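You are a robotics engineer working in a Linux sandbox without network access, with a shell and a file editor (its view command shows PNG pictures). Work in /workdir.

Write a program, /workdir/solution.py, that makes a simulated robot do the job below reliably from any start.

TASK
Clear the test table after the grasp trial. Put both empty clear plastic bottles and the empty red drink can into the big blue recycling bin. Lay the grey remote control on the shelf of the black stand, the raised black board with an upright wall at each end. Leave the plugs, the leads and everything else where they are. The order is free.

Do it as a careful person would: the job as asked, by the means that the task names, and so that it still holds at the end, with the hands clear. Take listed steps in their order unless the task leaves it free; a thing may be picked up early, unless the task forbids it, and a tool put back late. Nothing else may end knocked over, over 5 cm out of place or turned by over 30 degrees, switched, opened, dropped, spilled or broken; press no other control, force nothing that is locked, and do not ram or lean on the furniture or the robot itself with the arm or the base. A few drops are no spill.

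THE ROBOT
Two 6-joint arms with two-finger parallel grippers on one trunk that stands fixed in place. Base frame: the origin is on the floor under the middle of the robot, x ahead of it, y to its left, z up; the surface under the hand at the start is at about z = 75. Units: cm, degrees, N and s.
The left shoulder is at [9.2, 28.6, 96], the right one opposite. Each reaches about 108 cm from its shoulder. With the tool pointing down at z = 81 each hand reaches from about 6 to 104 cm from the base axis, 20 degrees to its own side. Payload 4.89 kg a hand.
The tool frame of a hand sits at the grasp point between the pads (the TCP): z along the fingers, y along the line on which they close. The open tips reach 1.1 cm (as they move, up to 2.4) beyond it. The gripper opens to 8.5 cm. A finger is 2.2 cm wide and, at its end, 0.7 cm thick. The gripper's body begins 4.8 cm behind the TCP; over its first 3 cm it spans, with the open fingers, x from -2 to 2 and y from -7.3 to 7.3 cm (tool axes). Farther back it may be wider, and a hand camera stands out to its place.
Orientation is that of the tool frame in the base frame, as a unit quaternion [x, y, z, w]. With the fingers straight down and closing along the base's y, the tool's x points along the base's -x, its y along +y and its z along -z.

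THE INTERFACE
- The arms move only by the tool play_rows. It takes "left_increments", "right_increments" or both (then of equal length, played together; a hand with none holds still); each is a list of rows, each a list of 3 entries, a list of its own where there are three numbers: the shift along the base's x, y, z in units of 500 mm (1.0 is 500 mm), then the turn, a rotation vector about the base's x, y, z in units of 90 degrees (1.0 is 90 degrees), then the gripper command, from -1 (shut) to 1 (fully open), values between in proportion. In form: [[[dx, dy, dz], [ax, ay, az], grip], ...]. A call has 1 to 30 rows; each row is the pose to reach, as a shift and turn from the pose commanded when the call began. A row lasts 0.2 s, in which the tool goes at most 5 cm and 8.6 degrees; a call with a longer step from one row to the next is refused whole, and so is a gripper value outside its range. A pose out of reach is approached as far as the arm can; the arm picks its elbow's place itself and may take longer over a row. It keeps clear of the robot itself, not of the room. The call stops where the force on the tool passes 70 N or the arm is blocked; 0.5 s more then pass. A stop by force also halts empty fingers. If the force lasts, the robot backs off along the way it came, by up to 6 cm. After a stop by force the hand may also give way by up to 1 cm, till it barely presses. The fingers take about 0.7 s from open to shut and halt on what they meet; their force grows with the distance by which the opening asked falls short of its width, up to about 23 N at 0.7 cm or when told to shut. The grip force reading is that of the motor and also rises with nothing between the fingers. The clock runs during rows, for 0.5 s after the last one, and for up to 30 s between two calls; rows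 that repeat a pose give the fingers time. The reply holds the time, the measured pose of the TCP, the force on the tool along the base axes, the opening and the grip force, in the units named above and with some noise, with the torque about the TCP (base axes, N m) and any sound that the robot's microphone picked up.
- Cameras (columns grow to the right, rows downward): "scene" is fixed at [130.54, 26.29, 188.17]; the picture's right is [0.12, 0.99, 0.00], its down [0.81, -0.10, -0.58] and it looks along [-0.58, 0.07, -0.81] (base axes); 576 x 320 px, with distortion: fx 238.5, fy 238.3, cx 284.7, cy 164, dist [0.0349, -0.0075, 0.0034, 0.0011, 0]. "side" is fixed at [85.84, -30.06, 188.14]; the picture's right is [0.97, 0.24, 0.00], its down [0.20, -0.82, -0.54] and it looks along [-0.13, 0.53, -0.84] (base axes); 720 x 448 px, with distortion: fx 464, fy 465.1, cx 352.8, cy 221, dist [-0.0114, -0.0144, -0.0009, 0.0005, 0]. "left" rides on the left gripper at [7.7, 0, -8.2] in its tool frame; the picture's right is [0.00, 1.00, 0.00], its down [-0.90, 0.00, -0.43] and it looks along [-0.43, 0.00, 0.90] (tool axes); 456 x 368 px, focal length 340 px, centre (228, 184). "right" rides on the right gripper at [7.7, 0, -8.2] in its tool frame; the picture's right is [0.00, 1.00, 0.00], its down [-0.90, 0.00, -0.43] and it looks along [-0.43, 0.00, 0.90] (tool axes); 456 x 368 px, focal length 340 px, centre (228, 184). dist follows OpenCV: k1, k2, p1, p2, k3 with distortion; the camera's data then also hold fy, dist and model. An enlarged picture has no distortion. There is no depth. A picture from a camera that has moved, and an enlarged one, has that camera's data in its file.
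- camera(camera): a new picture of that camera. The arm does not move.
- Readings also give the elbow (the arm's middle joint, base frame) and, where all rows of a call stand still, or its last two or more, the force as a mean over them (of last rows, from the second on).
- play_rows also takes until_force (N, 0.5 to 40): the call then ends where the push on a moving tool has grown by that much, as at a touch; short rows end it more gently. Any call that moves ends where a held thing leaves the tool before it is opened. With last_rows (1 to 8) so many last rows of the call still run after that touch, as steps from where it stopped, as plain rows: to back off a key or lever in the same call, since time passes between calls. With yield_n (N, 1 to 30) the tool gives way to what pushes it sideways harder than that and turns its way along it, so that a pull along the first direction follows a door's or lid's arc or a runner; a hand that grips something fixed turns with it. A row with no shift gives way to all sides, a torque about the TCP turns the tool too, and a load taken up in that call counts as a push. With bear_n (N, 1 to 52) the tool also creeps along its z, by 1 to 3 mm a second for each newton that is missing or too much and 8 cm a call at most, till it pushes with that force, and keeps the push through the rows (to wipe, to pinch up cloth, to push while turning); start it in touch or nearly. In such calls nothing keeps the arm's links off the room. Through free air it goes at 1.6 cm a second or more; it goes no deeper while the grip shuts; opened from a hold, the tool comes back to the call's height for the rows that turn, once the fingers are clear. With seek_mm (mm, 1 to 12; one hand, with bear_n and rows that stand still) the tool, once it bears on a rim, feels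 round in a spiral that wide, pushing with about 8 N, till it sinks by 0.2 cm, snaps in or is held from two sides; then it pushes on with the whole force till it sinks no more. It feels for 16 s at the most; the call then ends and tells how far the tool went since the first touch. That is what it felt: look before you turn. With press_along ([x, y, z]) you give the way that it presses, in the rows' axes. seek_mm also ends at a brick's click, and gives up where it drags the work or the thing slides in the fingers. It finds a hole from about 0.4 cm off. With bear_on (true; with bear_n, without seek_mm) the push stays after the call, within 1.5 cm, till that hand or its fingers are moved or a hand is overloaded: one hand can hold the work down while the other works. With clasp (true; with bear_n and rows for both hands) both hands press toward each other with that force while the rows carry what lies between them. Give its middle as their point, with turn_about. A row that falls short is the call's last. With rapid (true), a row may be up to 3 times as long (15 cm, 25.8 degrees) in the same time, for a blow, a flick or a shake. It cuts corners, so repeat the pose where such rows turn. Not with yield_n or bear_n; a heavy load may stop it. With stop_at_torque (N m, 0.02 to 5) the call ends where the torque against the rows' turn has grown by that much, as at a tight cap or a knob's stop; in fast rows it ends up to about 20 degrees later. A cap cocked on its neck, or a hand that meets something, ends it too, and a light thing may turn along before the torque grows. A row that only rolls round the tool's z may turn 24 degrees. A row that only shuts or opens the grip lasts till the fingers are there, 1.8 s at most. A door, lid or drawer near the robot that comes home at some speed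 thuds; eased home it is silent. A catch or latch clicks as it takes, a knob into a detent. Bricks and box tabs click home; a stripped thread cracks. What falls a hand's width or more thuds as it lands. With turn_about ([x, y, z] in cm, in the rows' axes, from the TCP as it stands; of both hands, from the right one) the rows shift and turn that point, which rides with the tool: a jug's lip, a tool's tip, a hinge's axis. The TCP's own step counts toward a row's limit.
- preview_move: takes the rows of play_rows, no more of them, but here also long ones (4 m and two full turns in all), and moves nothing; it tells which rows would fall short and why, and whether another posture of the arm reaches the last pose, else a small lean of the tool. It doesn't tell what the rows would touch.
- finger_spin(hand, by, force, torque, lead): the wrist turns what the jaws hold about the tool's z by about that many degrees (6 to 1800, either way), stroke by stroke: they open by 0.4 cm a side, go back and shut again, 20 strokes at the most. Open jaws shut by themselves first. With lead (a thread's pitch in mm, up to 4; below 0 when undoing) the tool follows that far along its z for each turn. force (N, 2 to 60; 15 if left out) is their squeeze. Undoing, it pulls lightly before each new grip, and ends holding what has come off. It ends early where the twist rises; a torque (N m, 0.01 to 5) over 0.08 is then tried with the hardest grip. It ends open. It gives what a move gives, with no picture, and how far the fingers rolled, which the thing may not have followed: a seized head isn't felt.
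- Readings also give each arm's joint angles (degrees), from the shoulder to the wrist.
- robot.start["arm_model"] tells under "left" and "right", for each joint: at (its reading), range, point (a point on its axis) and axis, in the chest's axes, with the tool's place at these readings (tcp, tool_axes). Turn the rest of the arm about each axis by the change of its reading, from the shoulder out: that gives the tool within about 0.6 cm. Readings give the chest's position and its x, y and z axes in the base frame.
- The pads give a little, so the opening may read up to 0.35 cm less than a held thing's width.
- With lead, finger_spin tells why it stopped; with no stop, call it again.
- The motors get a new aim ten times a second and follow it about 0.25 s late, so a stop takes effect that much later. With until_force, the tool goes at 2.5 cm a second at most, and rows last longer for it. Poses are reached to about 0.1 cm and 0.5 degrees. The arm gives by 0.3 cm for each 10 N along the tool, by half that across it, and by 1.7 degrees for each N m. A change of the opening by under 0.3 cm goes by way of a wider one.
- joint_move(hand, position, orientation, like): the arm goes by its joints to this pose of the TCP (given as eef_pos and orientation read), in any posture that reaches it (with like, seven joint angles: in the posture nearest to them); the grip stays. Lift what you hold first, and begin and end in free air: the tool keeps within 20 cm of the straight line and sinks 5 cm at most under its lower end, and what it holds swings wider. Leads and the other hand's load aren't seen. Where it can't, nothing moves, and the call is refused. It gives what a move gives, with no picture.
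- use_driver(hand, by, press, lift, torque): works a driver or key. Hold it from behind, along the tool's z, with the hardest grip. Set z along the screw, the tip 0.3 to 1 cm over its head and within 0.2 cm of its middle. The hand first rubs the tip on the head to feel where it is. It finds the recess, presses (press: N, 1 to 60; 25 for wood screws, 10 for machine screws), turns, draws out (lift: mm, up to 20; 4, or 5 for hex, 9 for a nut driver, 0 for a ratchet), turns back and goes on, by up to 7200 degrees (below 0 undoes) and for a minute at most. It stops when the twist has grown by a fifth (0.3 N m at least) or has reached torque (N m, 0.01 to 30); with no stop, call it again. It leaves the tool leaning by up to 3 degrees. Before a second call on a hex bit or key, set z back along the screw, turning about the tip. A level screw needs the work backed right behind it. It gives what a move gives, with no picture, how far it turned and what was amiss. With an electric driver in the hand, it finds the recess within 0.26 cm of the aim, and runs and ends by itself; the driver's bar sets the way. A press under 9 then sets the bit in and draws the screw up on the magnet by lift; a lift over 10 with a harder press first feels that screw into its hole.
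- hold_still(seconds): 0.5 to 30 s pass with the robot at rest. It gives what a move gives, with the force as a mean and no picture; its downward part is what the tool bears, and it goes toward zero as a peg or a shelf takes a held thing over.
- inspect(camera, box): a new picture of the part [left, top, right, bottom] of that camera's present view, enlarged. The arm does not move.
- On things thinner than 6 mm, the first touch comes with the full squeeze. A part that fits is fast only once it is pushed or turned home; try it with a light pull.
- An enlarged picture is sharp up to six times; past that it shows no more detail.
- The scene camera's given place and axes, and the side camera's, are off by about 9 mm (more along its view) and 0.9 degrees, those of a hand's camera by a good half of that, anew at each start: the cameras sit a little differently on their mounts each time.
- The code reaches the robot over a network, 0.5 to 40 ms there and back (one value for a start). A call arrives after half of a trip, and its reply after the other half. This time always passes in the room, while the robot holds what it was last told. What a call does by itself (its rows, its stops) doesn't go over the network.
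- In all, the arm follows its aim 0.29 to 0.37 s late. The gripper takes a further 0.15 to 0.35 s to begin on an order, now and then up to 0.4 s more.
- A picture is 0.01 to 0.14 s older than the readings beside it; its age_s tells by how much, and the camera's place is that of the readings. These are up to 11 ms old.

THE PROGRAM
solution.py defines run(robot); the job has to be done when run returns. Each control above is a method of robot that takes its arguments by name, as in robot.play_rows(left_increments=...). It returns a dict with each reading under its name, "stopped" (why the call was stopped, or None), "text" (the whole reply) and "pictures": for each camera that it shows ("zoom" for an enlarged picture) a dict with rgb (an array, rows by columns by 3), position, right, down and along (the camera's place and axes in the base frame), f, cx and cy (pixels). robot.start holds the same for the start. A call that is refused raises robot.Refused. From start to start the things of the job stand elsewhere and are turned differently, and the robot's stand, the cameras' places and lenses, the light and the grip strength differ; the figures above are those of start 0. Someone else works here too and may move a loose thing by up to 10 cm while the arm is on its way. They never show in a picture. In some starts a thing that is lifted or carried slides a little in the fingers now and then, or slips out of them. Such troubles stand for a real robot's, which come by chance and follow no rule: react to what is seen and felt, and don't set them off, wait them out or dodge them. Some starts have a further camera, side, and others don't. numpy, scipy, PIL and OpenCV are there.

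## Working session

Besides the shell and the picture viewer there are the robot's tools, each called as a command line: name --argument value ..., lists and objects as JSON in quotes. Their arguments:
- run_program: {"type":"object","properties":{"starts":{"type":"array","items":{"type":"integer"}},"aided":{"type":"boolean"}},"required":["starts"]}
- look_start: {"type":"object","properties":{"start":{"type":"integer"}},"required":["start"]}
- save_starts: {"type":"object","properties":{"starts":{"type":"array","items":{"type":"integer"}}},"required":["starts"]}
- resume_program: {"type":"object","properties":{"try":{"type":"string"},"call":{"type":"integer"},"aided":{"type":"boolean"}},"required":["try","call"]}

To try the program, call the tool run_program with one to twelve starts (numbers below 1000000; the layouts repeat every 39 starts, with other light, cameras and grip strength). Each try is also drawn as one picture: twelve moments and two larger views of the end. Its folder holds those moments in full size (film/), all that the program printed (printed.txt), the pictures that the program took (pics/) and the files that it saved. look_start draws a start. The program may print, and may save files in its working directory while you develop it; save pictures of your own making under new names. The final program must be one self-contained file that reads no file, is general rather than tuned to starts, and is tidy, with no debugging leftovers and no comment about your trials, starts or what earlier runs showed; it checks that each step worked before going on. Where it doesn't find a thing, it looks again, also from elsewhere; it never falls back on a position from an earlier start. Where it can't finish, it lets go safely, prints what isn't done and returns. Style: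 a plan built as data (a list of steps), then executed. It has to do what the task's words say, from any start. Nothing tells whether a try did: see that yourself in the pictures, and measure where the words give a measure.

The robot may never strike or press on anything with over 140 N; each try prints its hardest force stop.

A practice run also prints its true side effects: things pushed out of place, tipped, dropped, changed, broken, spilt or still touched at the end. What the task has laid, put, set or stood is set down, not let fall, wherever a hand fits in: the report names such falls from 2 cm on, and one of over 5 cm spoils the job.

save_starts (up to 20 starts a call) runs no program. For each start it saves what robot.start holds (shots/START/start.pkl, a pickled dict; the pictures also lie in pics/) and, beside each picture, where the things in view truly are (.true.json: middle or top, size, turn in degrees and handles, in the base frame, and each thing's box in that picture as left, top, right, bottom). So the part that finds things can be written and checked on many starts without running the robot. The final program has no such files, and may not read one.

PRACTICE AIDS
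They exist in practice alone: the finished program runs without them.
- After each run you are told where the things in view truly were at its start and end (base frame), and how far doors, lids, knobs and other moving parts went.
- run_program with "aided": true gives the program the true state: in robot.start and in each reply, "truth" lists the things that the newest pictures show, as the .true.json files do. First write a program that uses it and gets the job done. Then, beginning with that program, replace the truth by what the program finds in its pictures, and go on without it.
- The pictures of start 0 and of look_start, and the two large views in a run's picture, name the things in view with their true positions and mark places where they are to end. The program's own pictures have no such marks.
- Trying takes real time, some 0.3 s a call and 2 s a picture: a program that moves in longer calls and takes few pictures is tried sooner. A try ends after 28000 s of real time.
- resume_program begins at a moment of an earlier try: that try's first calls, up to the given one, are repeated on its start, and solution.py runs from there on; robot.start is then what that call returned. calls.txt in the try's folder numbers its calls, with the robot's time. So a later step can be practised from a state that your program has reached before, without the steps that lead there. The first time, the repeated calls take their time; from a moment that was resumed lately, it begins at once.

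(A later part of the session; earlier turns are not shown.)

```bash
cd /workdir && sed -n 420,950p solution.py
```

```text
def grow_trees(start, goal, free, rng):
    """Random trees from both ends, until they meet."""
    trees = [[[start]], [[goal]]]
    for turn in range(250):
        grown, facing = trees[turn % 2], trees[1 - turn % 2]
        aim = start + rng.random() * (goal - start) + rng.normal(0, 10 + turn / 6, 6) - (0, 12, 0, 0, 0, 0)
        aim = np.clip(aim, JOINT_LOW, JOINT_HIGH)
        branch = min(grown, key=lambda b: np.linalg.norm((b[-1] - aim) * SWEEP))
        node = branch[-1] + (aim - branch[-1]) * min(1, 25 / np.linalg.norm((aim - branch[-1]) * SWEEP))
        if free(branch[-1], node):
            grown.append(branch + [node])
            mate = min(facing, key=lambda b: np.linalg.norm((b[-1] - node) * SWEEP))
            if free(node, mate[-1]):
                path = grown[-1] + mate[::-1]
                return path[::-1] if turn % 2 else path
    return None


def shorten(path, free, rng):
    """Drops the waypoints that are not needed and draws the others toward the straight line."""
    for _ in range(12):
        i = 1
        while i < len(path) - 1:
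            before, here, after = path[i - 1:i + 2]
            if free(before, after):
                del path[i]
                continue
            lengths = [np.linalg.norm((q - here) * SWEEP) for q in (before, after)]
            straight = before + (after - before) * lengths[0] / sum(lengths)
            nearer = here + (straight - here) * rng.random(6) * 0.7
            if free(before, nearer) and free(nearer, after):
                path[i] = nearer
            i += 1
    return path


# ---------------------------------------------------------------- driving the robot

PAD_GIVE = 0.16        # the pads close by this much on a thing before they press
GRIP_STIFFNESS = 28.0  # N for each further cm by which the asked opening falls short of its width


class Trouble(Exception):
    """A step did not work as planned."""


def pose_line(a, b, shares):
    """The poses that lie these shares of the way from a to b."""
    turn = Rotation.from_matrix(b[:3, :3] @ a[:3, :3].T).as_rotvec()
    poses = shifted(a, np.outer(shares, b[:3, 3] - a[:3, 3]))
    poses[:, :3, :3] = Rotation.from_rotvec(np.outer(shares, turn)).as_matrix() @ a[:3, :3]
    return poses


def steps_of(poses):
    """The shift and the turn from each pose to the next."""
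    turns = Rotation.from_matrix(poses[1:, :3, :3] @ np.swapaxes(poses[:-1, :3, :3], 1, 2))
    return np.linalg.norm(np.diff(poses[:, :3, 3], axis=0), axis=1), np.degrees(turns.magnitude())


def eased(rows):
    """Shares of a way of so many full-speed rows, with a soft start and end."""
    speeds = np.r_[0.35, 0.7, np.ones(max(int(np.ceil(rows - 2.1)), 0)), 0.7, 0.35] if rows > 1 else np.ones(2)
    return np.cumsum(speeds) / speeds.sum()


def by_slip(stopped):
    return bool(stopped) and "left the tool" in stopped


class Body:
    """The robot's readings and moves, in poses and joint angles."""

    def __init__(self, robot):
        self.robot, self.readings = robot, dict(robot.start)
        self.grip = {hand: FULL_OPENING for hand in HANDS}

    def pose(self, hand):
        pose = np.eye(4)
        pose[:3, :3] = Rotation.from_quat(self.readings[hand + "_orientation"]).as_matrix()
        pose[:3, 3] = self.readings[hand + "_eef_pos"]
        return pose

    def joints(self, hand):
        return np.delete(np.array(self.readings[hand + "_joint angles"], float), 2)

    def opening(self, hand):
        return self.readings[hand + "_opening"]

    def play(self, hand, poses, **options):
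        """Goes through the poses, one for each row. Returns why it was stopped, or None."""
        for first in range(0, len(poses), 30):
            here, part = self.pose(hand), poses[first:first + 30]
            shifts = (part[:, :3, 3] - here[:3, 3]) / 50
            turns = Rotation.from_matrix(part[:, :3, :3] @ here[:3, :3].T).as_rotvec(degrees=True) / 90
            grip = 2 * self.grip[hand] / FULL_OPENING - 1
            rows = [[shift.tolist(), turn.tolist(), grip] for shift, turn in zip(shifts, turns)]
            try:
                self.readings.update(self.robot.play_rows(**{hand + "_increments": rows}, **options))
            except self.robot.Refused as refusal:
                raise Trouble(f"a move was refused: {refusal}") from refusal
            if self.readings["stopped"]:
                return self.readings["stopped"]
        return None

    def glide(self, hand, goal, step=2.5, **options):
        """A straight move of the tool, by at most step cm in a row. A feeling move ends where the held thing is lost."""
        for _ in range(100):
            shift, turn = steps_of(np.array([self.pose(hand), goal]))
            stopped = self.play(hand, pose_line(self.pose(hand), goal, eased(max(shift[0] / step, turn[0] / 6))), **options)
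            if not by_slip(stopped) or options and not self.holds(hand):
                break
        return stopped

    def sweep(self, hand, start, end, step=4.0, **options):
        """A move in which all joints turn evenly, by at most step cm of the tool in a row."""
        line = joint_line(start, end, 0.5)
        shifts, turns = steps_of(tool_pose(hand, line))
        rows = np.maximum.reduce([shifts / 4, turns / 7, np.abs(np.diff(line, axis=0)).max(1) / 8]) * 4 / step
        rows = np.r_[0, np.cumsum(rows)]
        shares = np.interp(eased(rows[-1]) * rows[-1], rows, np.linspace(0, 1, len(line)))
        return self.play(hand, tool_pose(hand, start + np.outer(np.r_[shares, 1, 1], end - start)), **options)

    def set_grip(self, hand, opening):
        if opening != self.grip[hand]:
            self.grip[hand] = float(opening)
            self.play(hand, np.array([self.pose(hand)] * 2))

    def squeeze(self, hand, width, force):
        """Closes on a thing of about this width with about this force. Tells whether something is held.

        The first touch is a firm one, because fingers that barely touch may push on with their whole force."""
        asked = width - PAD_GIVE - force / GRIP_STIFFNESS
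        while asked > max(width - 1.4, 0):
            self.set_grip(hand, asked)
            self.readings.update(self.robot.hold_still(seconds=0.5))
            missing = force - self.readings[hand + "_finger_force"]
            if missing < 0.25 * force:
                return self.opening(hand) < width + 0.6
            asked -= max(missing / GRIP_STIFFNESS, 0.08)
        return False

    def holds(self, hand):
        return self.readings[hand + "_finger_force"] > 2 and self.opening(hand) > 0.25


# ---------------------------------------------------------------- choosing grasps and places

CAP = 9.1    # from a bottle's middle to the middle of its cap
GOOD = 2.0   # the score of a transfer with room to spare


@dataclass
class Grasp:
    """One way to take a thing."""
    held: np.ndarray    # the thing's pose in the tool frame
    width: float        # between the pads when they hold it
    opening: float      # on the way there
    cost: float
    tools: np.ndarray   # the tool poses that give this grasp


@dataclass
class Reach:
    """A straight way in, from a hover pose to the goal, and back."""
    hand: str
    hover: np.ndarray
    goal: np.ndarray
    opening: float
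    score: float


def tilted_tool(point, along, tilt, flip):
    """A tool that closes across the level direction along, its wrist tilted over toward that side."""
    c, s = np.cos(np.radians(tilt)), np.sin(np.radians(tilt))
    return frame(point, flip * (s * Z - c * along), -c * Z - s * along)


def grasps_of(thing):
    """The ways in which a thing can be taken as it lies or stands."""
    grasps = []

    def add(tools, width, opening, cost):
        tools = tools.reshape(-1, 4, 4)
        grasps.append(Grasp(np.linalg.inv(tools[0]) @ thing.pose, width, opening, cost, tools))

    for flip in (1, -1):
        if thing.standing:
            point, width = (CAP + 0.6, 3.1) if thing.kind == "bottle" else (3.0, 6.6)
            for tilt in (0, 12, 24, 32)[flip < 0:]:
                tools = tilted_tool(thing.middle + point * Z, level(np.arange(0, 360, 15.0)), tilt, flip)
                add(tools, width, FULL_OPENING, tilt / 40)
        elif thing.kind == "remote":
            for offset, tilt in grid(np.arange(-5.4, 5.5, 1.8), np.arange(-48, 49, 8)).T:
                tool = tilted_tool(thing.middle + offset * thing.axis, thing.axis, tilt, flip)
                tool = shifted(tool, -(tip_reach(5.3) - 0.5) * tool[:3, 2])
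                low = tool[2, 3] + tip_reach(5.3) * tool[2, 2] - 1.1 * abs(tool[2, 0])
                tool = shifted(tool, (thing.middle[2] - REMOTE_THICKNESS / 2 + 0.3 - low) * Z)
                add(tool, 5.3, FULL_OPENING, (offset / 4) ** 2 + abs(tilt) / 60)
        else:
            holds = [(CAP, 3.1, 0), (1.5, 6.4, 1)] if thing.kind == "bottle" else [(2, 6.6, 0), (-2, 6.6, 0)]
            for (point, width, cost), tilt in itertools.product(holds, (56, 50, 44, 38, 28, 15, 0)):
                tool = tilted_tool(thing.middle + point * thing.axis, np.sign(point) * thing.axis, tilt, flip)
                add(shifted(tool, -0.8 * tool[:3, 2]), width, min(width + 4, FULL_OPENING), cost + tilt / 100)
    return grasps


def awkward_grasps(thing):
    """More ways to take a bottle or can that has rolled against something: anywhere along it, and from aslant."""
    holds = [(-7, 6.4), (-3, 6.4), (1.5, 6.4), (CAP, 3.1)] if thing.kind == "bottle" else [(-3.8, 6.6), (0, 6.6), (3.5, 6.6)]
    rolls = np.array([turned(roll * thing.axis) for roll in (0, -15, 15, -28, 28, -38, 38)])
    grasps = []
    for (point, width), tilt, flip in itertools.product(holds, (0, -25, 25, -45, 45), (1, -1)):
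        tool = tilted_tool(point * thing.axis, thing.axis, tilt, flip)
        tools = shifted(rolls @ shifted(tool, -0.8 * tool[:3, 2]), thing.middle)
        cost = abs(point) / 15 + abs(tilt) / 100
        grasps.append(Grasp(np.linalg.inv(tools[0]) @ thing.pose, width, width + 1.3, cost, tools))
    return grasps


def load_of(kind, held):
    """The held thing's balls in the tool frame."""
    return np.c_[place_points(held, BALLS[kind][:, :3]), BALLS[kind][:, 3]]


def best_reach(world, hand, goals, ways_out, opening, load=None, costs=0.0, enough=1.2):
    """Of the goals with their straight ways out, the one with the most room and the least cost."""
    hovers = shifted(goals, ways_out)
    shares = np.array([0, 0.08, 0.2, 0.35, 0.5, 0.75, 1])
    joints = solve_joints(hand, shifted(goals[:, None], shares[:, None] * (hovers - goals)[:, None, :3, 3]))
    joints[np.abs(np.diff(joints, axis=1)).max((1, 2)) > 45] = np.nan
    costs = costs + np.maximum(22 - joints[..., 2].min(1), 0) / 10 + np.abs(joints[:, 0, 5]) / 400
    for reach in world.shunned:
        if reach.hand == hand:
            costs = np.where(np.abs(joints[:, 0] - solve_joints(hand, reach.goal))[:, :5].max(1) < 15, np.inf, costs)
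    order = np.flatnonzero(np.isfinite(costs))
    order, best = order[np.argsort(costs[order])], None
    for first in range(0, len(order), 200):
        some = order[first:first + 200]
        if best and 2 * enough - costs[some[0]] <= best.score:
            break
        room = np.full(len(some), float(enough))
        for i in range(len(shares)):
            fits = room > 0
            spare = world.clearance(hand, joints[some[fits], i], opening, load)
            room[fits] = np.minimum(room[fits], np.where(spare > 0, spare + 0.3 * shares[i], spare))
        scores = np.where(room > 0, 2 * room - costs[some], -np.inf)
        if scores.max() > (best.score if best else -np.inf):
            i = some[scores.argmax()]
            best = Reach(hand, hovers[i], goals[i], opening, scores.max())
    return best


def has_way(world, reach):
    """Whether the arm has a free way between its parked posture and the hover pose."""
    clearance = partial(world.clearance, reach.hand, opening=reach.opening)
    return bool(find_path(PARKED, solve_joints(reach.hand, reach.hover), clearance, np.random.default_rng(0)))


def reach_to_pick(world, hand, thing, grasp):
    _, across, ahead = grasp.tools[:, :3, :3].transpose(2, 0, 1)
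    ways_out = 9 * unit(Z - across[:, 2:] * across - ahead)  # up and back, but never toward one of the pads
    return best_reach(world.without(thing), hand, grasp.tools, ways_out, grasp.opening)


def resting(kind, held, feet, turn):
    """The poses of a held thing that is set down on these points: the remote flat, the others upright."""
    if kind == "remote":
        return frame(feet + REMOTE_THICKNESS / 2 * Z, level(turn), Z * -np.sign(held[2, 2]))
    up = Z if kind == "bottle" else Z * -np.sign(held[2, 0])
    return frame(feet + OUTLINES[kind][-1, 0] * Z, up, level(turn))


def best_place(world, hand, kind, held, opening, poses, way_out, costs=0.0):
    """The best Reach that brings the held thing to one of these poses. way_out: so far up and so far back."""
    goals = poses @ np.linalg.inv(held)
    load = load_of(kind, shifted(held, 1.5 * goals[0, 2, :3]))  # raised, since it is meant to touch what is under it
    return best_reach(world, hand, goals, way_out[0] * Z - way_out[1] * goals[:, :3, 2], opening, load, costs)


def reach_into_bin(world, hand, kind, held, width, tried=()):
    """Where to stand a bottle or the can in the bin: near the wall, which leaves room for the others."""
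    ring, bearing, turn = grid((5.0, 4.2), np.arange(0, 360, 15), np.arange(0, 360, 15))
    feet = np.r_[world.bin, BIN_FLOOR] + ring[:, None] * level(bearing)
    costs = 5.0 - ring
    for thing in filter(world.in_bin, world.things):
        costs = costs + np.abs(np.linalg.norm((feet - thing.middle)[:, :2], axis=1) - 8.7) / 2
    for point in tried:
        costs = costs + np.maximum(7 - np.linalg.norm((feet - point)[:, :2], axis=1), 0)
    poses, opening, way_out = resting(kind, held, feet, turn), min(width + 2, FULL_OPENING), (BIN_HEIGHT + 3, 0)
    reach = best_place(world, hand, kind, held, opening, poses, way_out, costs)
    if not reach and kind == "can" and any(map(world.in_bin, world.things)):  # the hand has to ease the bottles aside
        reach = best_place(world.outside_bin(), hand, kind, held, opening, poses, way_out, costs)
    return reach


def reach_onto_shelf(world, hand, kind, held, width, tried=()):
    """Where to lay the remote, all of it well inside the shelf's edges."""
    x, y, turn = grid(np.arange(-20, 13, 2.5), np.arange(-10, 11, 2.5), np.arange(0, 360, 12))
    poses = resting(kind, held, np.c_[x, y, np.full(len(x), SHELF_HEIGHT)], turn)
    corners = np.abs(place_points(poses, BALLS[kind][:, :3])).max(1) + 1.05
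    border = np.minimum(SHELF_LENGTH / 2 - corners[:, 0], SHELF_WIDTH / 2 - corners[:, 1])
    poses, costs = world.stand @ poses[border > 2], np.maximum(6 - border[border > 2], 0) / 3
    for point in tried:
        costs = costs + np.maximum(7 - np.linalg.norm(poses[:, :2, 3] - point[:2], axis=1), 0)
    return best_place(world, hand, kind, held, FULL_OPENING, poses, (5, 3), costs)


def reach_onto_table(world, hand, kind, held, width, spot, tried=()):
    """How to set a thing down on this spot of the table."""
    poses = resting(kind, held, np.r_[spot, TABLE], np.arange(0, 360, 10.0))
    return best_place(world, hand, kind, held, FULL_OPENING, poses, (5, 6))


def reach_to_lay(world, hand, kind, held, width, spot, tried=()):
    """How to lay a bottle or the can on its side on this spot of the table."""
    poses = frame(np.r_[spot, TABLE + OUTLINES[kind][:, 1].max()], level(np.arange(0, 360, 10.0)), Z)
    return best_place(world, hand, kind, held, FULL_OPENING, poses, (5, 3))


DESTINATIONS = {"bottle": reach_into_bin, "can": reach_into_bin, "remote": reach_onto_shelf}


@dataclass
class Transfer:
    """Taking a thing and setting it down."""
    grasp: Grasp
    pick: Reach
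    place: Reach
    destination: callable  # finds the place anew when something has changed

    @property
    def score(self):
        return self.pick.score - self.grasp.cost + self.place.score


def plan_picks(world, thing, grasps=grasps_of):
    """The (grasp, reach) pairs with which the thing can be taken, the best first."""
    picks = [(grasp, reach_to_pick(world, hand, thing, grasp)) for grasp in grasps(thing) for hand in HANDS]
    return sorted(((g, p) for g, p in picks if p), key=lambda gp: gp[0].cost - gp[1].score)[:40]


def plan_transfer(world, thing, picks, destination):
    best = None
    for grasp, pick in picks:
        if best and pick.score - grasp.cost + 2.0 <= best.score:
            break
        place = destination(world.without(thing), pick.hand, thing.kind, grasp.held, grasp.width)
        if place and (best is None or Transfer(grasp, pick, place, destination).score > best.score):
            best = Transfer(grasp, pick, place, destination)
    return best


def plan_delivery(world, thing):
    return plan_transfer(world, thing, plan_picks(world, thing), DESTINATIONS[thing.kind])


def bare_spots(world, thing):
    """The bare spots of the table with room for the thing, those on its way to the bin first."""
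    spots = place_points(world.stand, BARE_SPOTS)
    spots = spots[world.without(thing).distance(spots + 6 * Z) > (13 if thing.kind == "remote" else 9)]
    ways = np.linalg.norm(spots - thing.middle, axis=1) + 0.5 * np.linalg.norm(spots[:, :2] - world.bin, axis=1)
    return spots[np.argsort(ways), :2]


def plan_relay(world, thing, picks):
    """A transfer to a bare spot of the table from which the thing is easy to deliver, or None."""
    for spot in bare_spots(world, thing):
        relay = plan_transfer(world, thing, picks[:12], partial(reach_onto_table, spot=spot))
        if relay and relay.score > min(GOOD, picks[0][1].score - picks[0][0].cost + 1):
            onward = plan_delivery(world.without(thing), Thing(thing.kind, relay.place.goal @ relay.grasp.held))
            if onward and onward.score > GOOD:
                return relay
    return None


def plan_rescue(world, thing):
    """A transfer that takes a lying bottle or can in any way at all and lays it on a bare spot, or None."""
    picks = plan_picks(world, thing, awkward_grasps)
    for spot in bare_spots(world, thing):
        rescue = plan_transfer(world, thing, picks[:12], partial(reach_to_lay, spot=spot))
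        if rescue and rescue.place.score > GOOD:
            return rescue
    return None


@dataclass
class Swing:
    """A pull with the shut fingertips that swings one end of the remote toward the robot."""
    pick: Reach
    stroke: np.ndarray
    outcome: np.ndarray  # the remote's likely pose after it


def plan_swing(world, remote, toward):
    """How to hook the far side of the remote near one end and draw that end toward this shoulder."""
    away = np.cross(Z, remote.axis)
    away *= np.sign(away @ (remote.middle - toward))
    turn, tilt, low, along = grid(np.arange(-72, 73, 8), (15, 25, 33, 40, 46), (0.5,), (6.0, 6.7, 7.3))
    lean = level(np.degrees(np.arctan2(-away[1], -away[0])) + turn)
    finger = np.array([(x, y, tip_reach(0) - back) for x in (-1.1, 1.1) for y in (-0.7, 0.7) for back in np.arange(0, 3, 0.1)])
    options = []
    for end, flip, hand in itertools.product((1, -1), (1, -1), HANDS):
        tools = tilted_tool(np.zeros(3), lean, tilt[:, None], flip)
        points = place_points(tools, finger)
        rise = low - points[..., 2].min(1)
        nearest = np.where(points[..., 2] + rise[:, None] < REMOTE_THICKNESS, points @ away, np.inf).min(1)
        sideways = OUTLINES["remote"][:, 1].max() + 0.55 - nearest
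        tip = end * along - tip_reach(0) * tools[:, :3, 2] @ remote.axis
        goals = shifted(tools, remote.middle + np.outer(tip, remote.axis) + np.outer(sideways, away)
                        + np.outer(rise - REMOTE_THICKNESS / 2, Z))
        pivot = remote.middle - 6 * end * remote.axis
        spin = turned(42 * np.cross(away, end * remote.axis))
        outcome = shifted(spin @ shifted(remote.pose, -pivot), pivot)
        stroke = (outcome - remote.pose)[:3] @ (6.5 * end, 0, 0, 1) - 0.55 * away
        costs = abs(turn) / 45 + tilt / 60 + 2 * low + along / 2
        for share in (0.5, 1):
            after = solve_joints(hand, shifted(goals, share * stroke))
            raised = solve_joints(hand, shifted(goals, share * stroke + 6 * Z))
            fits = np.minimum(*(world.without(remote).clearance(hand, q, 0) for q in (after, raised))) > 0.2
            costs = np.where(fits, costs, np.inf)
        ways_out = 7 * unit(Z - 0.3 * tools[:, :3, 2] * (1, 1, 0))
        reach = best_reach(world.without(remote), hand, goals, ways_out, 0, costs=costs)
        if reach:
            gain = np.linalg.norm(remote.middle - toward) - np.linalg.norm(outcome[:3] @ (6 * end, 0, 0, 1) - toward)
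            options.append((reach.score + gain / 2, Swing(reach, stroke, outcome)))
    return max(options, key=lambda option: option[0])[1] if options else None


@dataclass
class Handover:
    """Turning the remote over: one hand offers it in free air, and the other takes it from the side of its buttons."""
    grasp: Grasp
    pick: Reach
    offer: Reach
    onward: Transfer


def plan_offer(world, hand, grasp, onward):
    """The Reaches with which this hand offers the remote and the other takes it with the onward grasp, or None."""
    x, y, height = grid((38, 50), range(-36, 37, 12), (22, 32, 42))
    spots = np.c_[x, y, TABLE + height][np.hypot(x - world.bin[0], y - world.bin[1]) > 2 * BIN_RIM]
    turns = Rotation.from_euler("ZYZ", grid(range(0, 360, 30), (50, 90, 130), range(0, 360, 45)).T, degrees=True).as_matrix()
    poses = frame(spots[:, None], turns[..., 0], turns[..., 2]).reshape(-1, 4, 4)
    roles = {hand: grasp, other(hand): onward}
    goals = {name: poses @ np.linalg.inv(role.held) for name, role in roles.items()}
    hovers = {name: shifted(goal, -15 * goal[:, :3, 2]) for name, goal in goals.items()}
    joints = {name: solve_joints(name, np.array([goals[name], hovers[name]])) for name in HANDS}
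    some = np.flatnonzero(np.all([np.abs(q[1] - q[0]).max(1) < 45 for q in joints.values()], 0))
    (left, radii, _), (right, _, _) = (arm_balls(name, joints[name][0, some]) for name in HANDS)
    rooms = [world.clearance(name, joints[name][:, some], load=load_of("remote", roles[name].held)).min(0) for name in HANDS]
    room = np.min([*rooms, (ball_distance(left, right, radii) - radii).min(1) - 2 * SELF_MARGIN], 0)
    some, room = some[room > 2], room[room > 2]
    for i in some[np.argsort(poses[some, 2, 3] / 10 - np.minimum(room, 4))[:4]]:
        reaches = [Reach(name, hovers[name][i], goals[name][i], FULL_OPENING, GOOD) for name in roles]
        met = replace(world, joints={name: joints[name][0, i] for name in HANDS})
        if all(has_way(met, reach) for reach in reaches):
            return reaches
    return None


def plan_handover(world, remote, picks):
    """A Handover that begins with one of these picks and ends on the shelf or on a bare spot, or None."""
    rest, face_up = world.without(remote), Thing("remote", np.eye(4))
    onwards = sorted((g for g in grasps_of(face_up) if g.held[2, 2] < -0.85), key=lambda g: g.cost)
    for grasp, pick in picks[:12]:
        held_at = np.linalg.inv(grasp.held)[0, 3]
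        for onward in [g for g in onwards if abs(np.linalg.inv(g.held)[0, 3] - held_at) > 5][:4]:
            reaches = plan_offer(rest, pick.hand, grasp, onward)
            if reaches:
                offered, takes = Thing("remote", reaches[0].goal @ grasp.held), [(onward, reaches[1])]
                transfer = plan_transfer(rest, offered, takes, reach_onto_shelf) or plan_relay(rest, offered, takes)
                if transfer:
                    return Handover(grasp, pick, reaches[0], transfer)
    return None


def best_move(world, thing):
    """A Transfer that delivers the thing, else a move that prepares that, else None."""
    picks = plan_picks(world, thing)
    if thing.face_down:
        handover = plan_handover(world, thing, picks)
        if handover or world.on_shelf(thing):
            return handover
    direct = plan_transfer(world, thing, picks, DESTINATIONS[thing.kind])
    if direct and direct.score > GOOD:
        return direct
    if thing.kind == "remote":
        shoulders = [SHOULDER * mirror for mirror in HANDS.values()]
        toward = min(shoulders, key=lambda s: np.linalg.norm(s - thing.middle))
        swing = plan_swing(world, thing, toward)
        onward = swing and plan_delivery(world.without(thing), Thing("remote", swing.outcome))
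        if onward and (not direct or onward.score > direct.score + 1.5):
            return swing
        if direct:
            return direct
    move = picks and plan_relay(world, thing, picks) or direct
    stuck = not move and world.leeway and thing.kind != "remote" and not thing.standing
    return plan_rescue(world, thing) if stuck else move


def plan_job(world, thing):
    """The best move to whose beginning the arm has a free way, or None."""
    for _ in range(5):
        move = best_move(world, thing)
        if not move or has_way(world, move.pick):
            return move
        world = replace(world, shunned=world.shunned + [move.pick])
    return None


LANE = 32.0  # the bin is carried along the table's near edge, with its middle at this x


def bin_route(start, end):
    """Corners of the bin's way from one spot to another."""
    corners = [start, np.array([LANE, start[1]]), np.array([LANE, end[1]]), end]
    return corners if abs(end[1] - start[1]) > 6 else [start, end]


def plan_bin_move(world, spot):
    """The Reach for pinching the bin's rim and carrying it to this spot, or None."""
    route = bin_route(world.bin, spot)
    stations = np.concatenate([np.linspace(a, b, int(np.linalg.norm(b - a) / 4) + 2) for a, b in zip(route, route[1:])])
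    outside = world.outside_bin()
    ring = level(np.arange(0, 360, 10.0))
    wall = np.concatenate([(BIN_FOOT + 0.6 + 2 * h / BIN_HEIGHT) * ring + (TABLE + h) * Z for h in (1, 10, 26)])
    rooms = [replace(outside, bin=None).distance(wall + np.r_[station, 0]).min() for station in stations]
    if min(rooms) < min(1.0, rooms[0] - 0.1, rooms[-1] - 0.1) or rooms[-1] < 0:
```

```bash
cd /workdir && sed -n 950,1480p solution.py
```

```text
    if min(rooms) < min(1.0, rooms[0] - 0.1, rooms[-1] - 0.1) or rooms[-1] < 0:
        return None
    bearing, flip = grid(np.arange(0, 360, 15), (1, -1))
    down = unit(-Z - 0.08 * level(bearing))
    tools = frame(np.r_[world.bin, TABLE + BIN_HEIGHT - 0.8] + (BIN_RIM - 0.55) * level(bearing),
                  flip[:, None] * level(bearing + 90), down)
    best = None
    for hand in HANDS:
        moved = [shifted(tools, np.r_[station - world.bin, 0]) for station in stations]
        joints = np.array([solve_joints(hand, poses) for poses in moved + [shifted(moved[-1], 7 * Z)]])
        room = np.min([replace(outside, bin=station).clearance(hand, q, 5)
                       for station, q in zip([*stations, spot], joints)], 0)
        smooth = np.abs(np.diff(joints, axis=0)).max((0, 2)) < 40
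        costs = np.where(smooth & (room > 0), np.maximum(1 - room, 0) + np.abs(np.cos(np.radians(bearing))) / 2, np.inf)
        reach = best_reach(outside, hand, tools, 7 * Z, 5, costs=costs)
        if reach and (best is None or reach.score > best.score):
            best = reach
    return best


def plan_bin_return(world, home):
    """The spot at or just before the bin's own place to which it can be brought back, and the Reach for that."""
    for spot in home - np.outer((0, 1, 2), (1, 0)):
        reach = plan_bin_move(world, spot)
        if reach:
            return spot, reach
    return None


def find_bin_spot(world, thing, home):
    """A spot for the bin that frees the way for this thing and from which it can be brought back, or None."""
    for shift in (26, -26, 34, -34, 18, -18, 44, -44):
        spot = np.array([LANE, world.bin[1] - shift * np.sign(world.bin[1])])
        trial = world.with_bin_at(spot)
        if plan_bin_move(world, spot) and plan_bin_return(replace(trial, things=[]), home) and plan_job(trial, thing):
            return spot
    return None


CAMERA = frame((7.7, 0, -8.2), Y, unit(np.array([-0.4304, 0, 0.9027])))  # in the tool frame: x right, z along its view


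def plan_view(world, postures, point, distance, tilt, avoid=()):
    """The hand and the tool pose that show the point from about this distance and tilt, unlike the views to avoid."""
    far, lean, heading, roll = grid((1, 1.3, 1.7), range(0, 61, 12), range(0, 360, 24), range(0, 360, 30))
    along = np.sin(np.radians(lean))[:, None] * level(heading) - np.cos(np.radians(lean))[:, None] * Z
    right = unit(np.cross(along, level(roll)))
    eyes = point - (distance * far)[:, None] * along
    sights = eyes[:, None] + np.linspace(0.1, 0.9, 16)[:, None] * (point - eyes)[:, None]
    others = replace(world, things=[t for t in world.things if np.linalg.norm(t.middle - point) > 4])
    hidden = (others.distance(sights) < 1.2).any(1)
    costs = np.abs(lean - tilt) + 60 * (far - 1) + 200 * hidden
    costs += sum(30 * (along @ seen[:3, 2] > 0.9) + 30 * (right @ seen[:3, 0] > 0.35) for seen in avoid)
    tools = frame(eyes, right, along) @ np.linalg.inv(CAMERA)
    best, least = None, np.inf
    for hand, posture in postures.items():
        joints = solve_joints(hand, tools)
        total = costs + 0.1 * np.linalg.norm((joints - posture) * SWEEP, axis=1) - 10 * (np.abs(posture - PARKED).max() > 3)
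        total += np.maximum(25 - joints[:, 2], 0)
        order = np.argsort(total)[:np.isfinite(total).sum()]
        for some in np.array_split(order, len(order) // 150 + 1):
            free = some[world.clearance(hand, joints[some]) > 2]
            if len(free):
                if total[free[0]] < least:
                    best, least = (hand, tools[free[0]]), total[free[0]]
                break
    return best


# ---------------------------------------------------------------- pictures

def ramp(value, low, high):
    return np.clip((value - low) / (high - low), 0, 1)


def white_of(rgb):
    """The colour of the table, which is the brightest large surface in a picture."""
    pixels = rgb[::3, ::3].reshape(-1, 3).astype(np.float32)
    brightness = pixels.mean(1)
    top = np.percentile(brightness, 92)
    bright = pixels[(brightness > 0.7 * top) & (brightness <= top) & (pixels.max(1) < 252)]
    return np.median(bright / bright.mean(1, keepdims=True), 0) * top


def disc(size):
    return cv2.getStructuringElement(cv2.MORPH_ELLIPSE, [int(size) | 1] * 2)


def colour_maps(rgb, white, scale):
    """How much each pixel looks like the things that matter. scale: pixels in a cm."""
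    colours = (cv2.GaussianBlur(rgb.astype(np.float32), (0, 0), 0.7) + 4) / white
    r, g, b = np.moveaxis(colours, -1, 0)
    high, low = colours.max(-1), colours.min(-1)
    plain, yellowness = ramp(1 - low / high, 0.3, 0.2), (g - b) / np.maximum(r - b, 0.01)
    lit = cv2.morphologyEx(high, cv2.MORPH_CLOSE, np.ones([int(7.5 * scale) | 1] * 2, np.uint8))
    unlit = cv2.morphologyEx(high, cv2.MORPH_OPEN, np.ones([int(12 * scale) | 1] * 2, np.uint8))
    return {
        "shade": -np.log(low),
        "tint": np.where(high > 0.42, -np.log(low), np.nan),  # clear plastic shows only against something light
        "dark": ramp(high, 0.9, 0.2),
        "black": ramp(high, 0.7, 0.45),
        "grey": plain * ramp(high / lit, 0.86, 0.74) * ramp(high, 0.25, 0.33),
        "pale": plain * ramp(high / unlit, 1.3, 1.7),
        "blue": ramp(1 - np.maximum(r, g) / b, 0.08, 0.2) * ramp(high, 0.1, 0.16),
        "label": ramp(1 - r / np.minimum(g, b), 0.06, 0.2) * ramp(g / b, 0.6, 0.72) * ramp(high, 0.3, 0.4),
        "red": ramp(1 - np.maximum(g, b) / r, 0.06, 0.2) * ramp(yellowness, 0.55, 0.4) * ramp(high, 0.12, 0.18),
    }


class View:
    """A picture with its camera's pose. Pixels that are covered up count as unknown."""

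    def __init__(self, picture, white, mount=np.eye(4)):
        self.pose = frame(picture["position"], unit(np.array(picture["right"])), unit(np.array(picture["along"]))) @ mount
        self.eye, self.focal = self.pose[:3, 3], picture["f"]
        self.centre = np.array([picture["cx"], picture["cy"]]) - 0.5
        self.scale = self.focal / np.clip(self.depth(self.point_at(self.centre, TABLE + 3)), 15, 250)
        self.maps = colour_maps(picture["rgb"], white, self.scale)

    def depth(self, points):
        return np.maximum((points - self.eye) @ self.pose[:3, 2], 1)

    def project(self, points):
        return self.centre + self.focal * (points - self.eye) @ self.pose[:3, :2] / self.depth(points)[..., None]

    def point_at(self, pixel, height):
        """Where the ray through this pixel passes this height."""
        ray = self.pose[:3, :3] @ np.r_[pixel - self.centre, self.focal]
        return self.eye + ray * (height - self.eye[2]) / min(ray[2], -1e-3)

    def sample(self, colour, pixels):
        pixels = pixels.astype(np.float32)
        values = cv2.remap(self.maps[colour], pixels.reshape(1, -1, 2), None, cv2.INTER_LINEAR, borderValue=np.nan)
        return values.reshape(pixels.shape[:-1])

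    def hull(self, points):
        """The closed outline of a convex set of points."""
        corners = cv2.convexHull(self.project(points).astype(np.float32))[:, 0]
        return np.vstack([corners, corners[:1]])

    def cover(self, solids):
        """Marks what lies behind these convex sets of points as unknown."""
        mask = np.zeros(self.maps["shade"].shape, np.uint8)
        for points in solids:
            if self.depth(points).min() > 1:
                cv2.fillConvexPoly(mask, np.round(self.hull(points)).astype(np.int32), 1)
        for values in self.maps.values():
            values[mask > 0] = np.nan

    def contrast(self, outline, colour, full, gaps):
        """For points all along an outline: how much more of the colour lies inside than outside."""
        lengths = np.r_[0, np.cumsum(np.linalg.norm(np.diff(outline, axis=0), axis=1))]
        stations = np.linspace(0, lengths[-1], 161)
        line = np.stack([np.interp(stations, lengths, outline[:, i]) for i in (0, 1)], 1)
        outward = unit(np.diff(line, axis=0))[:, ::-1] * (1, -1) * np.sign(cv2.contourArea(outline.astype(np.float32), True))
        steps = np.multiply.outer(np.outer((-1, 1), gaps), outward)
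        inside, outside = self.sample(colour, (line[1:] + line[:-1]) / 2 + steps)
        return np.clip((inside - outside) / full, -1, 1)


def solid(outline, sides=32):
    """Points on the surface that an outline of (x, radius) pairs sweeps around the x axis."""
    around = level(np.arange(sides) * 360 / sides)[:, [2, 0, 1]]
    return np.concatenate([x * X + radius * around for x, radius in outline])


# The edge of an open finger's pad as its hand's camera sees it: x, y and z in the tool frame.
PAD_EDGE = np.array([(1.0, 4.85, 0.93), (1.0, 4.25, 0.93), (0.7, 4.25, 1.1), (-0.7, 4.25, 1.1), (-0.98, 4.25, 0.98),
                     (-1.1, 4.25, 0.7), (-1.1, 4.25, -0.8)])


def search_simplex(score, start, steps):
    """The values near start with the best score."""
    simplex = start + np.vstack([np.zeros(len(start)), np.diag(steps)])
    options = {"initial_simplex": simplex, "xatol": 0.02, "fatol": 0.002, "maxfev": 200}
    return minimize(lambda values: -score(values), start, method="Nelder-Mead", options=options).x


def find_mount(pictures, white):
    """How a hand's camera is shifted on its mount, judged by where its pictures show the open fingers."""
    camera = dict(pictures[0], position=CAMERA[:3, 3], right=CAMERA[:3, 0], along=CAMERA[:3, 2])
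    view = View(dict(camera, rgb=np.max([picture["rgb"] for picture in pictures], 0)), white)

    def score(shift, gaps):
        outlines = [view.project(PAD_EDGE * mirror - shift) for mirror in HANDS.values()]
        return np.nan_to_num([view.contrast(outline, "dark", 0.8, gaps) for outline in outlines]).mean()

    shifts = grid(*[np.arange(-1.2, 1.3, 0.3)] * 3).T
    shift = max(shifts, key=partial(score, gaps=(4, 8, 12)))
    for gaps in ((2, 4, 8), (1, 2)):
        shift = search_simplex(partial(score, gaps=gaps), shift, [0.1] * 3)
    return shifted(np.eye(4), shift @ CAMERA[:3, :3]), score(shift, (2, 3))


# ---------------------------------------------------------------- finding things in pictures

SOLIDS = {
    "bottle": solid(OUTLINES["bottle"][:5], 24),
    "can": solid(OUTLINES["can"], 24),
    "remote": np.array([(x, side * y, z) for x, y in OUTLINES["remote"] for side in (-1, 1) for z in (-0.6, 0.75)]),
    "bin": solid([(0, BIN_FOOT), (BIN_HEIGHT - 0.8, BIN_RIM), (BIN_HEIGHT, BIN_RIM - 0.1)], 48),
}
# The coloured part of a wall, as (x, radius) pairs. The bottles' labels sit at two heights; a can may be either way up.
BANDS = {
    "bottle": np.array([[(-0.85, 3.15), (3.2, 3.15)], [(0.45, 3.15), (4.55, 3.15)]]),
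    "can": np.array([[(-4.3, 3.2), (4.5, 3.2), (5.4, 2.8)], [(-5.4, 2.8), (-4.5, 3.2), (4.3, 3.2)]]),
}
COLOURS = {"bottle": "label", "can": "red", "remote": "grey", "bin": "blue"}
PATCH_AREAS = {"bottle": (3, 70), "can": (10, 200), "remote": (30, 300)}  # square cm
WIDE, NARROW = (0.4, 0.9, 1.6), (0.1, 0.25, 0.5)  # cm to either side of an outline at which colours are compared


def band_outline(view, pose, band):
    """The outline of the visible side of a band."""
    _, y, z = (view.eye - pose[:3, 3]) @ pose[:3, :3]
    spread = np.arccos(min(band[:, 1].max() / np.hypot(y, z), 0.99))
    around = level(np.degrees(np.arctan2(z, y) + np.linspace(-spread, spread, 13)))[:, [2, 0, 1]]
    arcs = np.array([x * X + radius * around for x, radius in band])
    return view.project(place_points(pose, np.vstack([arcs[0], arcs[1:-1, -1], arcs[-1, ::-1], arcs[-2::-1, 0]])))


def cues(view, kind, band, pose, gaps):
    """The contrast along a thing's outlines, in its own colour and in shade."""
    gaps = np.maximum(np.multiply(gaps, view.focal / view.depth(pose[:3, 3])), 1)
    hull = view.hull(place_points(pose, SOLIDS[kind]))
    if kind == "remote":  # darker than the table, lighter than the shelf and the leads
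        shade = view.contrast(hull, "shade", 0.35 if pose[2, 3] < TABLE + SHELF_HEIGHT else -0.35, gaps)
        return [np.maximum(shade, -0.85 * shade)]
    if kind == "bin":
        return [view.contrast(hull, "blue", 1, gaps)]
    shade = abs(view.contrast(hull, "shade", 0.2, gaps)) if kind == "can" else view.contrast(hull, "tint", 0.2, gaps)
    return [view.contrast(band_outline(view, pose, band), COLOURS[kind], 1, gaps), shade]


def agreement(views, kind, band, pose, gaps):
    return sum(np.nansum(cue) / cue.size for view in views for cue in cues(view, kind, band, pose, gaps))


def moved(pose, values):
    """The pose shifted by x and y and, given a third value, turned about the vertical."""
    turn = turned(6 * values[2] * Z) if len(values) > 2 else np.eye(4)
    return shifted(turn @ shifted(pose, -pose[:3, 3]), pose[:3, 3] + (values[0], values[1], 0))


def slide(score, pose, free):
    """Slides (and, with three free values, turns) a pose to where score(pose, gaps) is best."""
    for gaps, step in ((WIDE, 0.8), (NARROW, 0.2)):
        pose = moved(pose, search_simplex(lambda values: score(moved(pose, values), gaps), np.zeros(free), [step] * free))
    return pose


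@dataclass
class Sighting:
    thing: Thing
    quality: float  # how well the pictures bear out its colour and its shape together, from 0 to 1
    cue: float      # the better of the two
    seen: float     # the share of the outlines that is in view


def fit(views, thing):
    """The best Sighting close to this pose of the thing."""
    sightings = []
    for band in BANDS.get(thing.kind, [None]):
        pose = slide(partial(agreement, views, thing.kind, band), thing.pose, 2 if thing.standing else 3)
        values = np.concatenate([cues(view, thing.kind, band, pose, (0.25, 0.6)) for view in views], 1)
        seen = np.isfinite(values).mean((1, 2))
        borne_out = np.maximum(np.nan_to_num(values).mean((1, 2)), 0) / np.maximum(seen, 0.5 / len(views))
        sightings.append(Sighting(Thing(thing.kind, pose), borne_out[0] * borne_out[-1], borne_out.max(), seen.mean()))
    return max(sightings, key=lambda sighting: sighting.quality)


def still_there(view, thing):
    """Whether a view from very near shows the thing where it was measured."""
    sighting = fit([view], thing)
    along, *across = (sighting.thing.middle - thing.middle) @ thing.pose[:3, :3]
    sideways = 2.2 if thing.kind == "bin" else 1  # little of the bin's rim is in view
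    unmoved = abs(along) < 2.2 and np.hypot(*across) < sideways and sighting.thing.axis @ thing.axis > 0.98
    return unmoved and sighting.cue > 0.6 * min(sighting.seen, 0.5)


def top_shade(view, remote, reach):
    """The shade of the remote's upper side, so far from its middle toward each end, with a pixel for each mm."""
    x, y = np.meshgrid(np.arange(0.05 - reach, reach, 0.1), np.arange(-1.75, 1.8, 0.1))
    points = np.stack([x, y], -1) @ remote.pose[:3, :2].T + remote.middle + REMOTE_THICKNESS / 2 * Z
    return view.sample("shade", view.project(points))


def mottled(view, sighting):
    """Whether what seems to be the remote is too uneven in shade for that."""
    return sighting.thing.kind == "remote" and sighting.seen > 0.5 and np.nanstd(top_shade(view, sighting.thing, 7.5)) > 0.25


def shows_buttons(view, remote):
    """The remote's face has buttons on both sides of its middle; its back is blank on one side at least."""
    shade = top_shade(view, remote, 4)
    detail = cv2.GaussianBlur(shade, (0, 0), 1) - cv2.GaussianBlur(shade, (0, 0), 3)
    return not any(half.std() < 0.02 for half in np.hsplit(detail, 2))


def patches(view, kind, floor):
    """The middles of the patches of this colour that are about as large as on a thing of this kind."""
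    mask = (view.maps["pale" if kind == "remote" and floor > TABLE else COLOURS[kind]] > 0.5).astype(np.uint8)
    mask = cv2.morphologyEx(mask, cv2.MORPH_CLOSE, disc(view.scale * (0.5 if kind == "remote" else 1.2)))
    if kind == "remote":
        mask = cv2.morphologyEx(mask, cv2.MORPH_OPEN, disc(view.scale * 1.8))  # parts it from the leads
    _, _, stats, middles = cv2.connectedComponentsWithStats(mask)
    for pixels, middle in zip(stats[1:, cv2.CC_STAT_AREA], middles[1:]):
        area = pixels * (view.depth(view.point_at(middle, floor + 3)) / view.focal) ** 2
        if PATCH_AREAS[kind][0] < area < PATCH_AREAS[kind][1]:
            yield middle


def guesses(view, kind, pixel, floor):
    """The ways in which a thing may lie or stand on this floor, with its colour at this pixel."""
    band = BANDS[kind].mean(0) if kind in BANDS else None
    along, radius = (band[:, 0].mean(), OUTLINES[kind][:, 1].max()) if kind in BANDS else (0, REMOTE_THICKNESS / 2)
    point, axes = view.point_at(pixel, floor + radius), level(np.arange(0, 360, 15.0))
    lying = [frame(point - (along + slid) * axis, axis, Z) for axis in axes for slid in (-1.2, 0, 1.2)]
    poses = [max(lying, key=lambda pose: agreement([view], kind, band, pose, WIDE))]
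    if kind == "bottle":
        poses.append(frame(poses[0][:3] @ (2 * along, 0, 0, 1), -poses[0][:3, 0], Z))
    if kind in BANDS:
        point = view.point_at(pixel, floor + OUTLINES[kind][-1, 0] + along)
        poses.append(frame(point + 2.5 * unit((point - view.eye) * (1, 1, 0)) - along * Z, Z, X))
    return [Thing(kind, pose) for pose in poses]


def has_room(world, thing):
    """Whether the thing can be at this place: over the table and not within the furniture."""
    rolls = thing.kind != "remote"  # into the clutter, or into the gap between the table and the robot
    room = World(world.stand, leeway=world.leeway * rolls).distance(thing.middle[None])
    room = np.minimum(room, box_distance(world.from_stand(thing.middle)[None], STAND_FOOT))
    return world.on_table(thing.middle, 3 * rolls) and room > BALLS[thing.kind][0, 3] - 1.1


def sight_things(view, world, kinds):
    """The best Sighting for each patch of colour that may be a thing on the table or on the shelf."""
    for kind, floor in itertools.product(kinds, (TABLE, TABLE + SHELF_HEIGHT)):
        for pixel in patches(view, kind, floor):
            over_shelf = world.over_shelf(view.point_at(pixel, TABLE + SHELF_HEIGHT + 1), 0)
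            if over_shelf == (floor > TABLE) and world.on_table(view.point_at(pixel, floor + 3), 4):
                sightings = [fit([view], thing) for thing in guesses(view, kind, pixel, floor)]
                sightings = [s for s in sightings if has_room(world, s.thing) and not mottled(view, s)]
                if sightings:
                    yield max(sightings, key=lambda sighting: sighting.quality)


def bin_at(spot):
    return Thing("bin", frame(np.r_[spot, TABLE], Z, X))


def sight_bin(views):
    """The best Sighting of the bin, begun from the largest blue patch in each view."""
    sightings = []
    for view in views:
        _, _, stats, middles = cv2.connectedComponentsWithStats((view.maps["blue"] > 0.5).astype(np.uint8))
        for pixel in middles[1:][np.argsort(-stats[1:, cv2.CC_STAT_AREA])[:1]]:
            spots = view.point_at(pixel, TABLE + 0.6 * BIN_HEIGHT)[:2] + grid(*[np.arange(-12, 13, 2)] * 2).T
            spot = max(spots, key=lambda spot: agreement([view], "bin", None, bin_at(spot).pose, (1, 2, 3)))
            sightings.append(fit([view], bin_at(spot)))
    return max(sightings, key=lambda sighting: sighting.quality * sighting.seen, default=None)


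def track_bin(view, spot):
    """Where near this spot the view shows the bin, or None, and by how much that place suits better than the spot."""
    def score(place):
        return agreement([view], "bin", None, bin_at(place).pose, (0.7, 1.5, 2.5))

    best = search_simplex(score, max(spot + grid(*[np.arange(-NUDGE - 2, NUDGE + 3, 2)] * 2).T, key=score), [1, 1])
    return best if score(best) > 0.3 else None, score(best) - score(spot)


def stray_in_bin(view, spot):
    """The place of the largest patch in the bin that is neither the bin's own blue nor covered up, or None."""
    inside = np.zeros(view.maps["blue"].shape, np.uint8)
    opening = np.r_[spot, TABLE + BIN_HEIGHT] + (BIN_RIM - 2) * level(np.arange(0, 360, 10.0))
    cv2.fillConvexPoly(inside, np.round(view.hull(opening)).astype(np.int32), 1)
    mask = cv2.morphologyEx(inside * (view.maps["blue"] < 0.7), cv2.MORPH_OPEN, disc(view.scale))
    _, _, stats, middles = cv2.connectedComponentsWithStats(mask)
    areas = stats[1:, cv2.CC_STAT_AREA] / view.scale ** 2
    if areas.max(initial=0) < 10:
        return None
    offset = view.point_at(middles[1 + areas.argmax()], TABLE + 6)[:2] - spot
    return spot + offset * min(1, 5 / np.linalg.norm(offset))


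def stand_faces():
    """The stand's black faces, each as its normal and a grid of points from corner to corner."""
    end, side, outer = SHELF_LENGTH / 2, SHELF_WIDTH / 2, SHELF_LENGTH / 2 + WALL_THICKNESS
    boxes = [(-X, (-outer, -side, 0), (-outer, side, WALL_HEIGHT)), (X, (-end, -side, SHELF_HEIGHT), (-end, side, WALL_HEIGHT)),
             (Z, (-end, -side, SHELF_HEIGHT), (end, side, SHELF_HEIGHT)), (Y, (-outer, side, 0), (outer, side, SHELF_HEIGHT)),
             (-X, (end, -side, SHELF_HEIGHT), (end, side, WALL_HEIGHT))]
    return [(normal, grid(*[np.unique(np.linspace(a, b, 7)) for a, b in zip(low, high)]).T) for normal, low, high in boxes]


STAND_FACES = stand_faces()


def stand_agreement(views, pose, gaps):
    """How well a stand at this pose explains the black in the views and its edges."""
    total = 0
    for view, (normal, points) in itertools.product(views, STAND_FACES):
        points = place_points(pose, points)
        if (view.eye - points[0]) @ pose[:3, :3] @ normal > 5 and view.depth(points).min() > 5:
            scale, outline = view.focal / view.depth(points).mean(), view.hull(points)
            edges = np.nan_to_num(view.contrast(outline, "black", 1, np.maximum(np.multiply(gaps, scale), 1))).mean()
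            inside = view.project(0.85 * points + 0.15 * points.mean(0))
            white = np.nansum(1 - view.sample("black", inside)) / len(inside)
            total += (edges - white) * cv2.arcLength(outline, False) / scale / 100
    return total


def rough_stand(views):
    """The pose anywhere on the table that suits the stand best."""
    poses = frame(grid(np.arange(76, 120, 4), np.arange(-80, 90, 4), [TABLE]).T, X, Z)
    pose = max(poses, key=lambda pose: stand_agreement(views, pose, (2, 4, 6)))
    return moved(pose, search_simplex(lambda v: stand_agreement(views, moved(pose, v), (1, 2, 3)), np.zeros(3), [2, 2, 0.5]))


def fit_stand(views, rough):
    """The stand's pose near a rough one, and how well it suits the views. It counts as turned only where that is plain."""
    score = partial(stand_agreement, views)
    poses = frame(rough[:3, 3] + grid(np.arange(-7.5, 8, 1.5), np.arange(-7.5, 8, 1.5), [0]).T, X, Z)
    square = slide(score, max(poses, key=partial(score, gaps=(1, 2, 3))), 2)
    askew = slide(score, square, 3)
    pose = askew if score(askew, NARROW) > 1.25 * score(square, NARROW) else square
    return pose, score(pose, WIDE) / len(views)


# ---------------------------------------------------------------- the cameras

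CORNERS = unit(grid(*[(-1, 0, 1)] * 3).T)
FINGER = np.array([(x, y, z) for x in (-1.25, 1.25) for y, z in ((-0.1, 0.15), (0.9, 0.15), (-0.1, -5), (3.4, -5))])


def around(centres, radii):
    """For each ball, points that enclose it."""
    return centres[:, None] + (radii[:, None, None] + 1) * CORNERS


def shell(thing):
    """Points that enclose a thing."""
    balls = BALLS[thing.kind]
    return around(place_points(thing.pose, balls[:, :3]), balls[:, 3]).reshape(-1, 3)


class Eyes:
    """Takes pictures and turns them into Views in which the robot itself is covered up."""

    def __init__(self, robot, body):
        self.robot, self.body = robot, body
        self.albums = {hand: [robot.start["pictures"][hand]] for hand in HANDS}
        self.whites = {"scene": white_of(robot.start["pictures"]["scene"]["rgb"])}
        self.mounts, self.calibrated = {}, set()

    def calibrate(self, hand, picture):
        """Learns the camera's white and its mount from one more picture of the open fingers."""
        album = self.albums[hand]
        album.append(picture)
        self.whites[hand] = white_of(np.vstack([picture["rgb"] for picture in album]))
        self.mounts[hand], quality = find_mount(album, self.whites[hand])
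        if len(album) > 2 and quality > 0.88 or len(album) > 15:
            self.calibrated.add(hand)

    def robot_parts(self, but=None):
        parts = []
        for hand in HANDS:
            parts += list(around(*arm_balls(hand, self.body.joints(hand))[:2]))
            if hand != but:
                balls = hand_balls(self.body.opening(hand))
                parts += list(around(place_points(self.body.pose(hand), balls[:, :3]), balls[:, 3]))
        return parts

    def from_hand(self, hand):
        picture = self.robot.camera(camera=hand)["pictures"][hand]
        if hand not in self.calibrated and self.body.opening(hand) > FULL_OPENING - 0.15:
            self.calibrate(hand, picture)
        view = View(picture, self.whites[hand], self.mounts[hand])
        finger = FINGER + (0, self.body.opening(hand) / 2, tip_reach(self.body.opening(hand)))
        fingers = [place_points(self.body.pose(hand), finger * mirror) for mirror in HANDS.values()]
        view.cover(fingers + self.robot_parts(but=hand))
        return view

    def from_afar(self, point=None, radius=32):
        """The scene camera's view, all of it or enlarged around a point."""
        scene = self.robot.start["pictures"]["scene"]
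        size = np.array(scene["rgb"].shape[1::-1])
        box = np.r_[0, 0, size]
        if point is not None:
            x, y, depth = np.array([scene["right"], scene["down"], scene["along"]]) @ (point - scene["position"])
            half = np.minimum(radius * scene["f"] / depth / size[1], 0.5) * size
            middle = np.clip((scene["cx"], scene["cy"]) + scene["f"] * np.array([x, y]) / depth, half, size - half)
            box = np.r_[middle - half, middle + half]
        picture = self.robot.inspect(camera="scene", box=np.round(box).astype(int).tolist())["pictures"]["zoom"]
        view = View(picture, self.whites["scene"])
        view.cover(self.robot_parts())
        return view


# ---------------------------------------------------------------- the work

WANTED = {"can": 1, "bottle": 2, "remote": 1}
CONVINCING = {"bottle": 0.26, "can": 0.3, "remote": 0.32, "bin": 0.15}  # the quality of a Sighting that is believed
SQUEEZE = {"bottle": 13, "can": 9, "remote": 16}  # N; empty bottles and cans are easily crushed
LOOKOUTS = PARKED + np.array([(0, 0, 0, 0, 0, 0), (0, 0, 0, 0, 20, 0), (0, 0, 0, 0, -20, 0), (-30, 10, 0, 20, 0, 0)])
OVER_NEAR_TABLE = PARKED + np.array([(0, 0, 0, -22, 0, 0), (0, 0, 0, -16, -18, 0), (18, 0, 0, -20, 0, 0),
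                                     (0, 0, 0, -24, -32, 0)])
# The points to look at, measured from the foot of the stand's middle.
VANTAGE_POINTS = np.array([(-14, -44, 0), (-40, 10, 0), (-64, 22, 0), (-62, -12, 0), (8, -40, 0), (-38, -22, 0), (-56, -50, 0),
                           (-62, -88, 0), (0, 0, 25), (-60, 56, 0), (-22, 28, 0), (10, 28, 0)], float)
OVER_THINGS, OVER_BIN = TABLE + 13, TABLE + BIN_HEIGHT + 2
HEADROOM = 12.0  # how far a held thing may rise above the higher end of its way


def believed(sighting):
    return sighting is not None and sighting.quality > CONVINCING[sighting.thing.kind] and sighting.seen > 0.6


class Worker:
    """Looks, plans and acts, and checks what came of it."""

    def __init__(self, robot):
        self.body, self.world = Body(robot), World(floor=OVER_BIN)
        self.eyes = Eyes(robot, self.body)
        self.rng = np.random.default_rng(0)
        self.bin_home = None      # where the bin belongs
        self.bin_measured = None  # where it was when last measured from above
        self.scene_error = None   # of its place as the scene camera sees it
        self.loads = {}           # for the hand that holds a thing, that thing's balls
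        self.last_seen = None     # where to begin looking for a thing that is gone
        self.doubted = None       # where a thing last seemed to have been moved from
```

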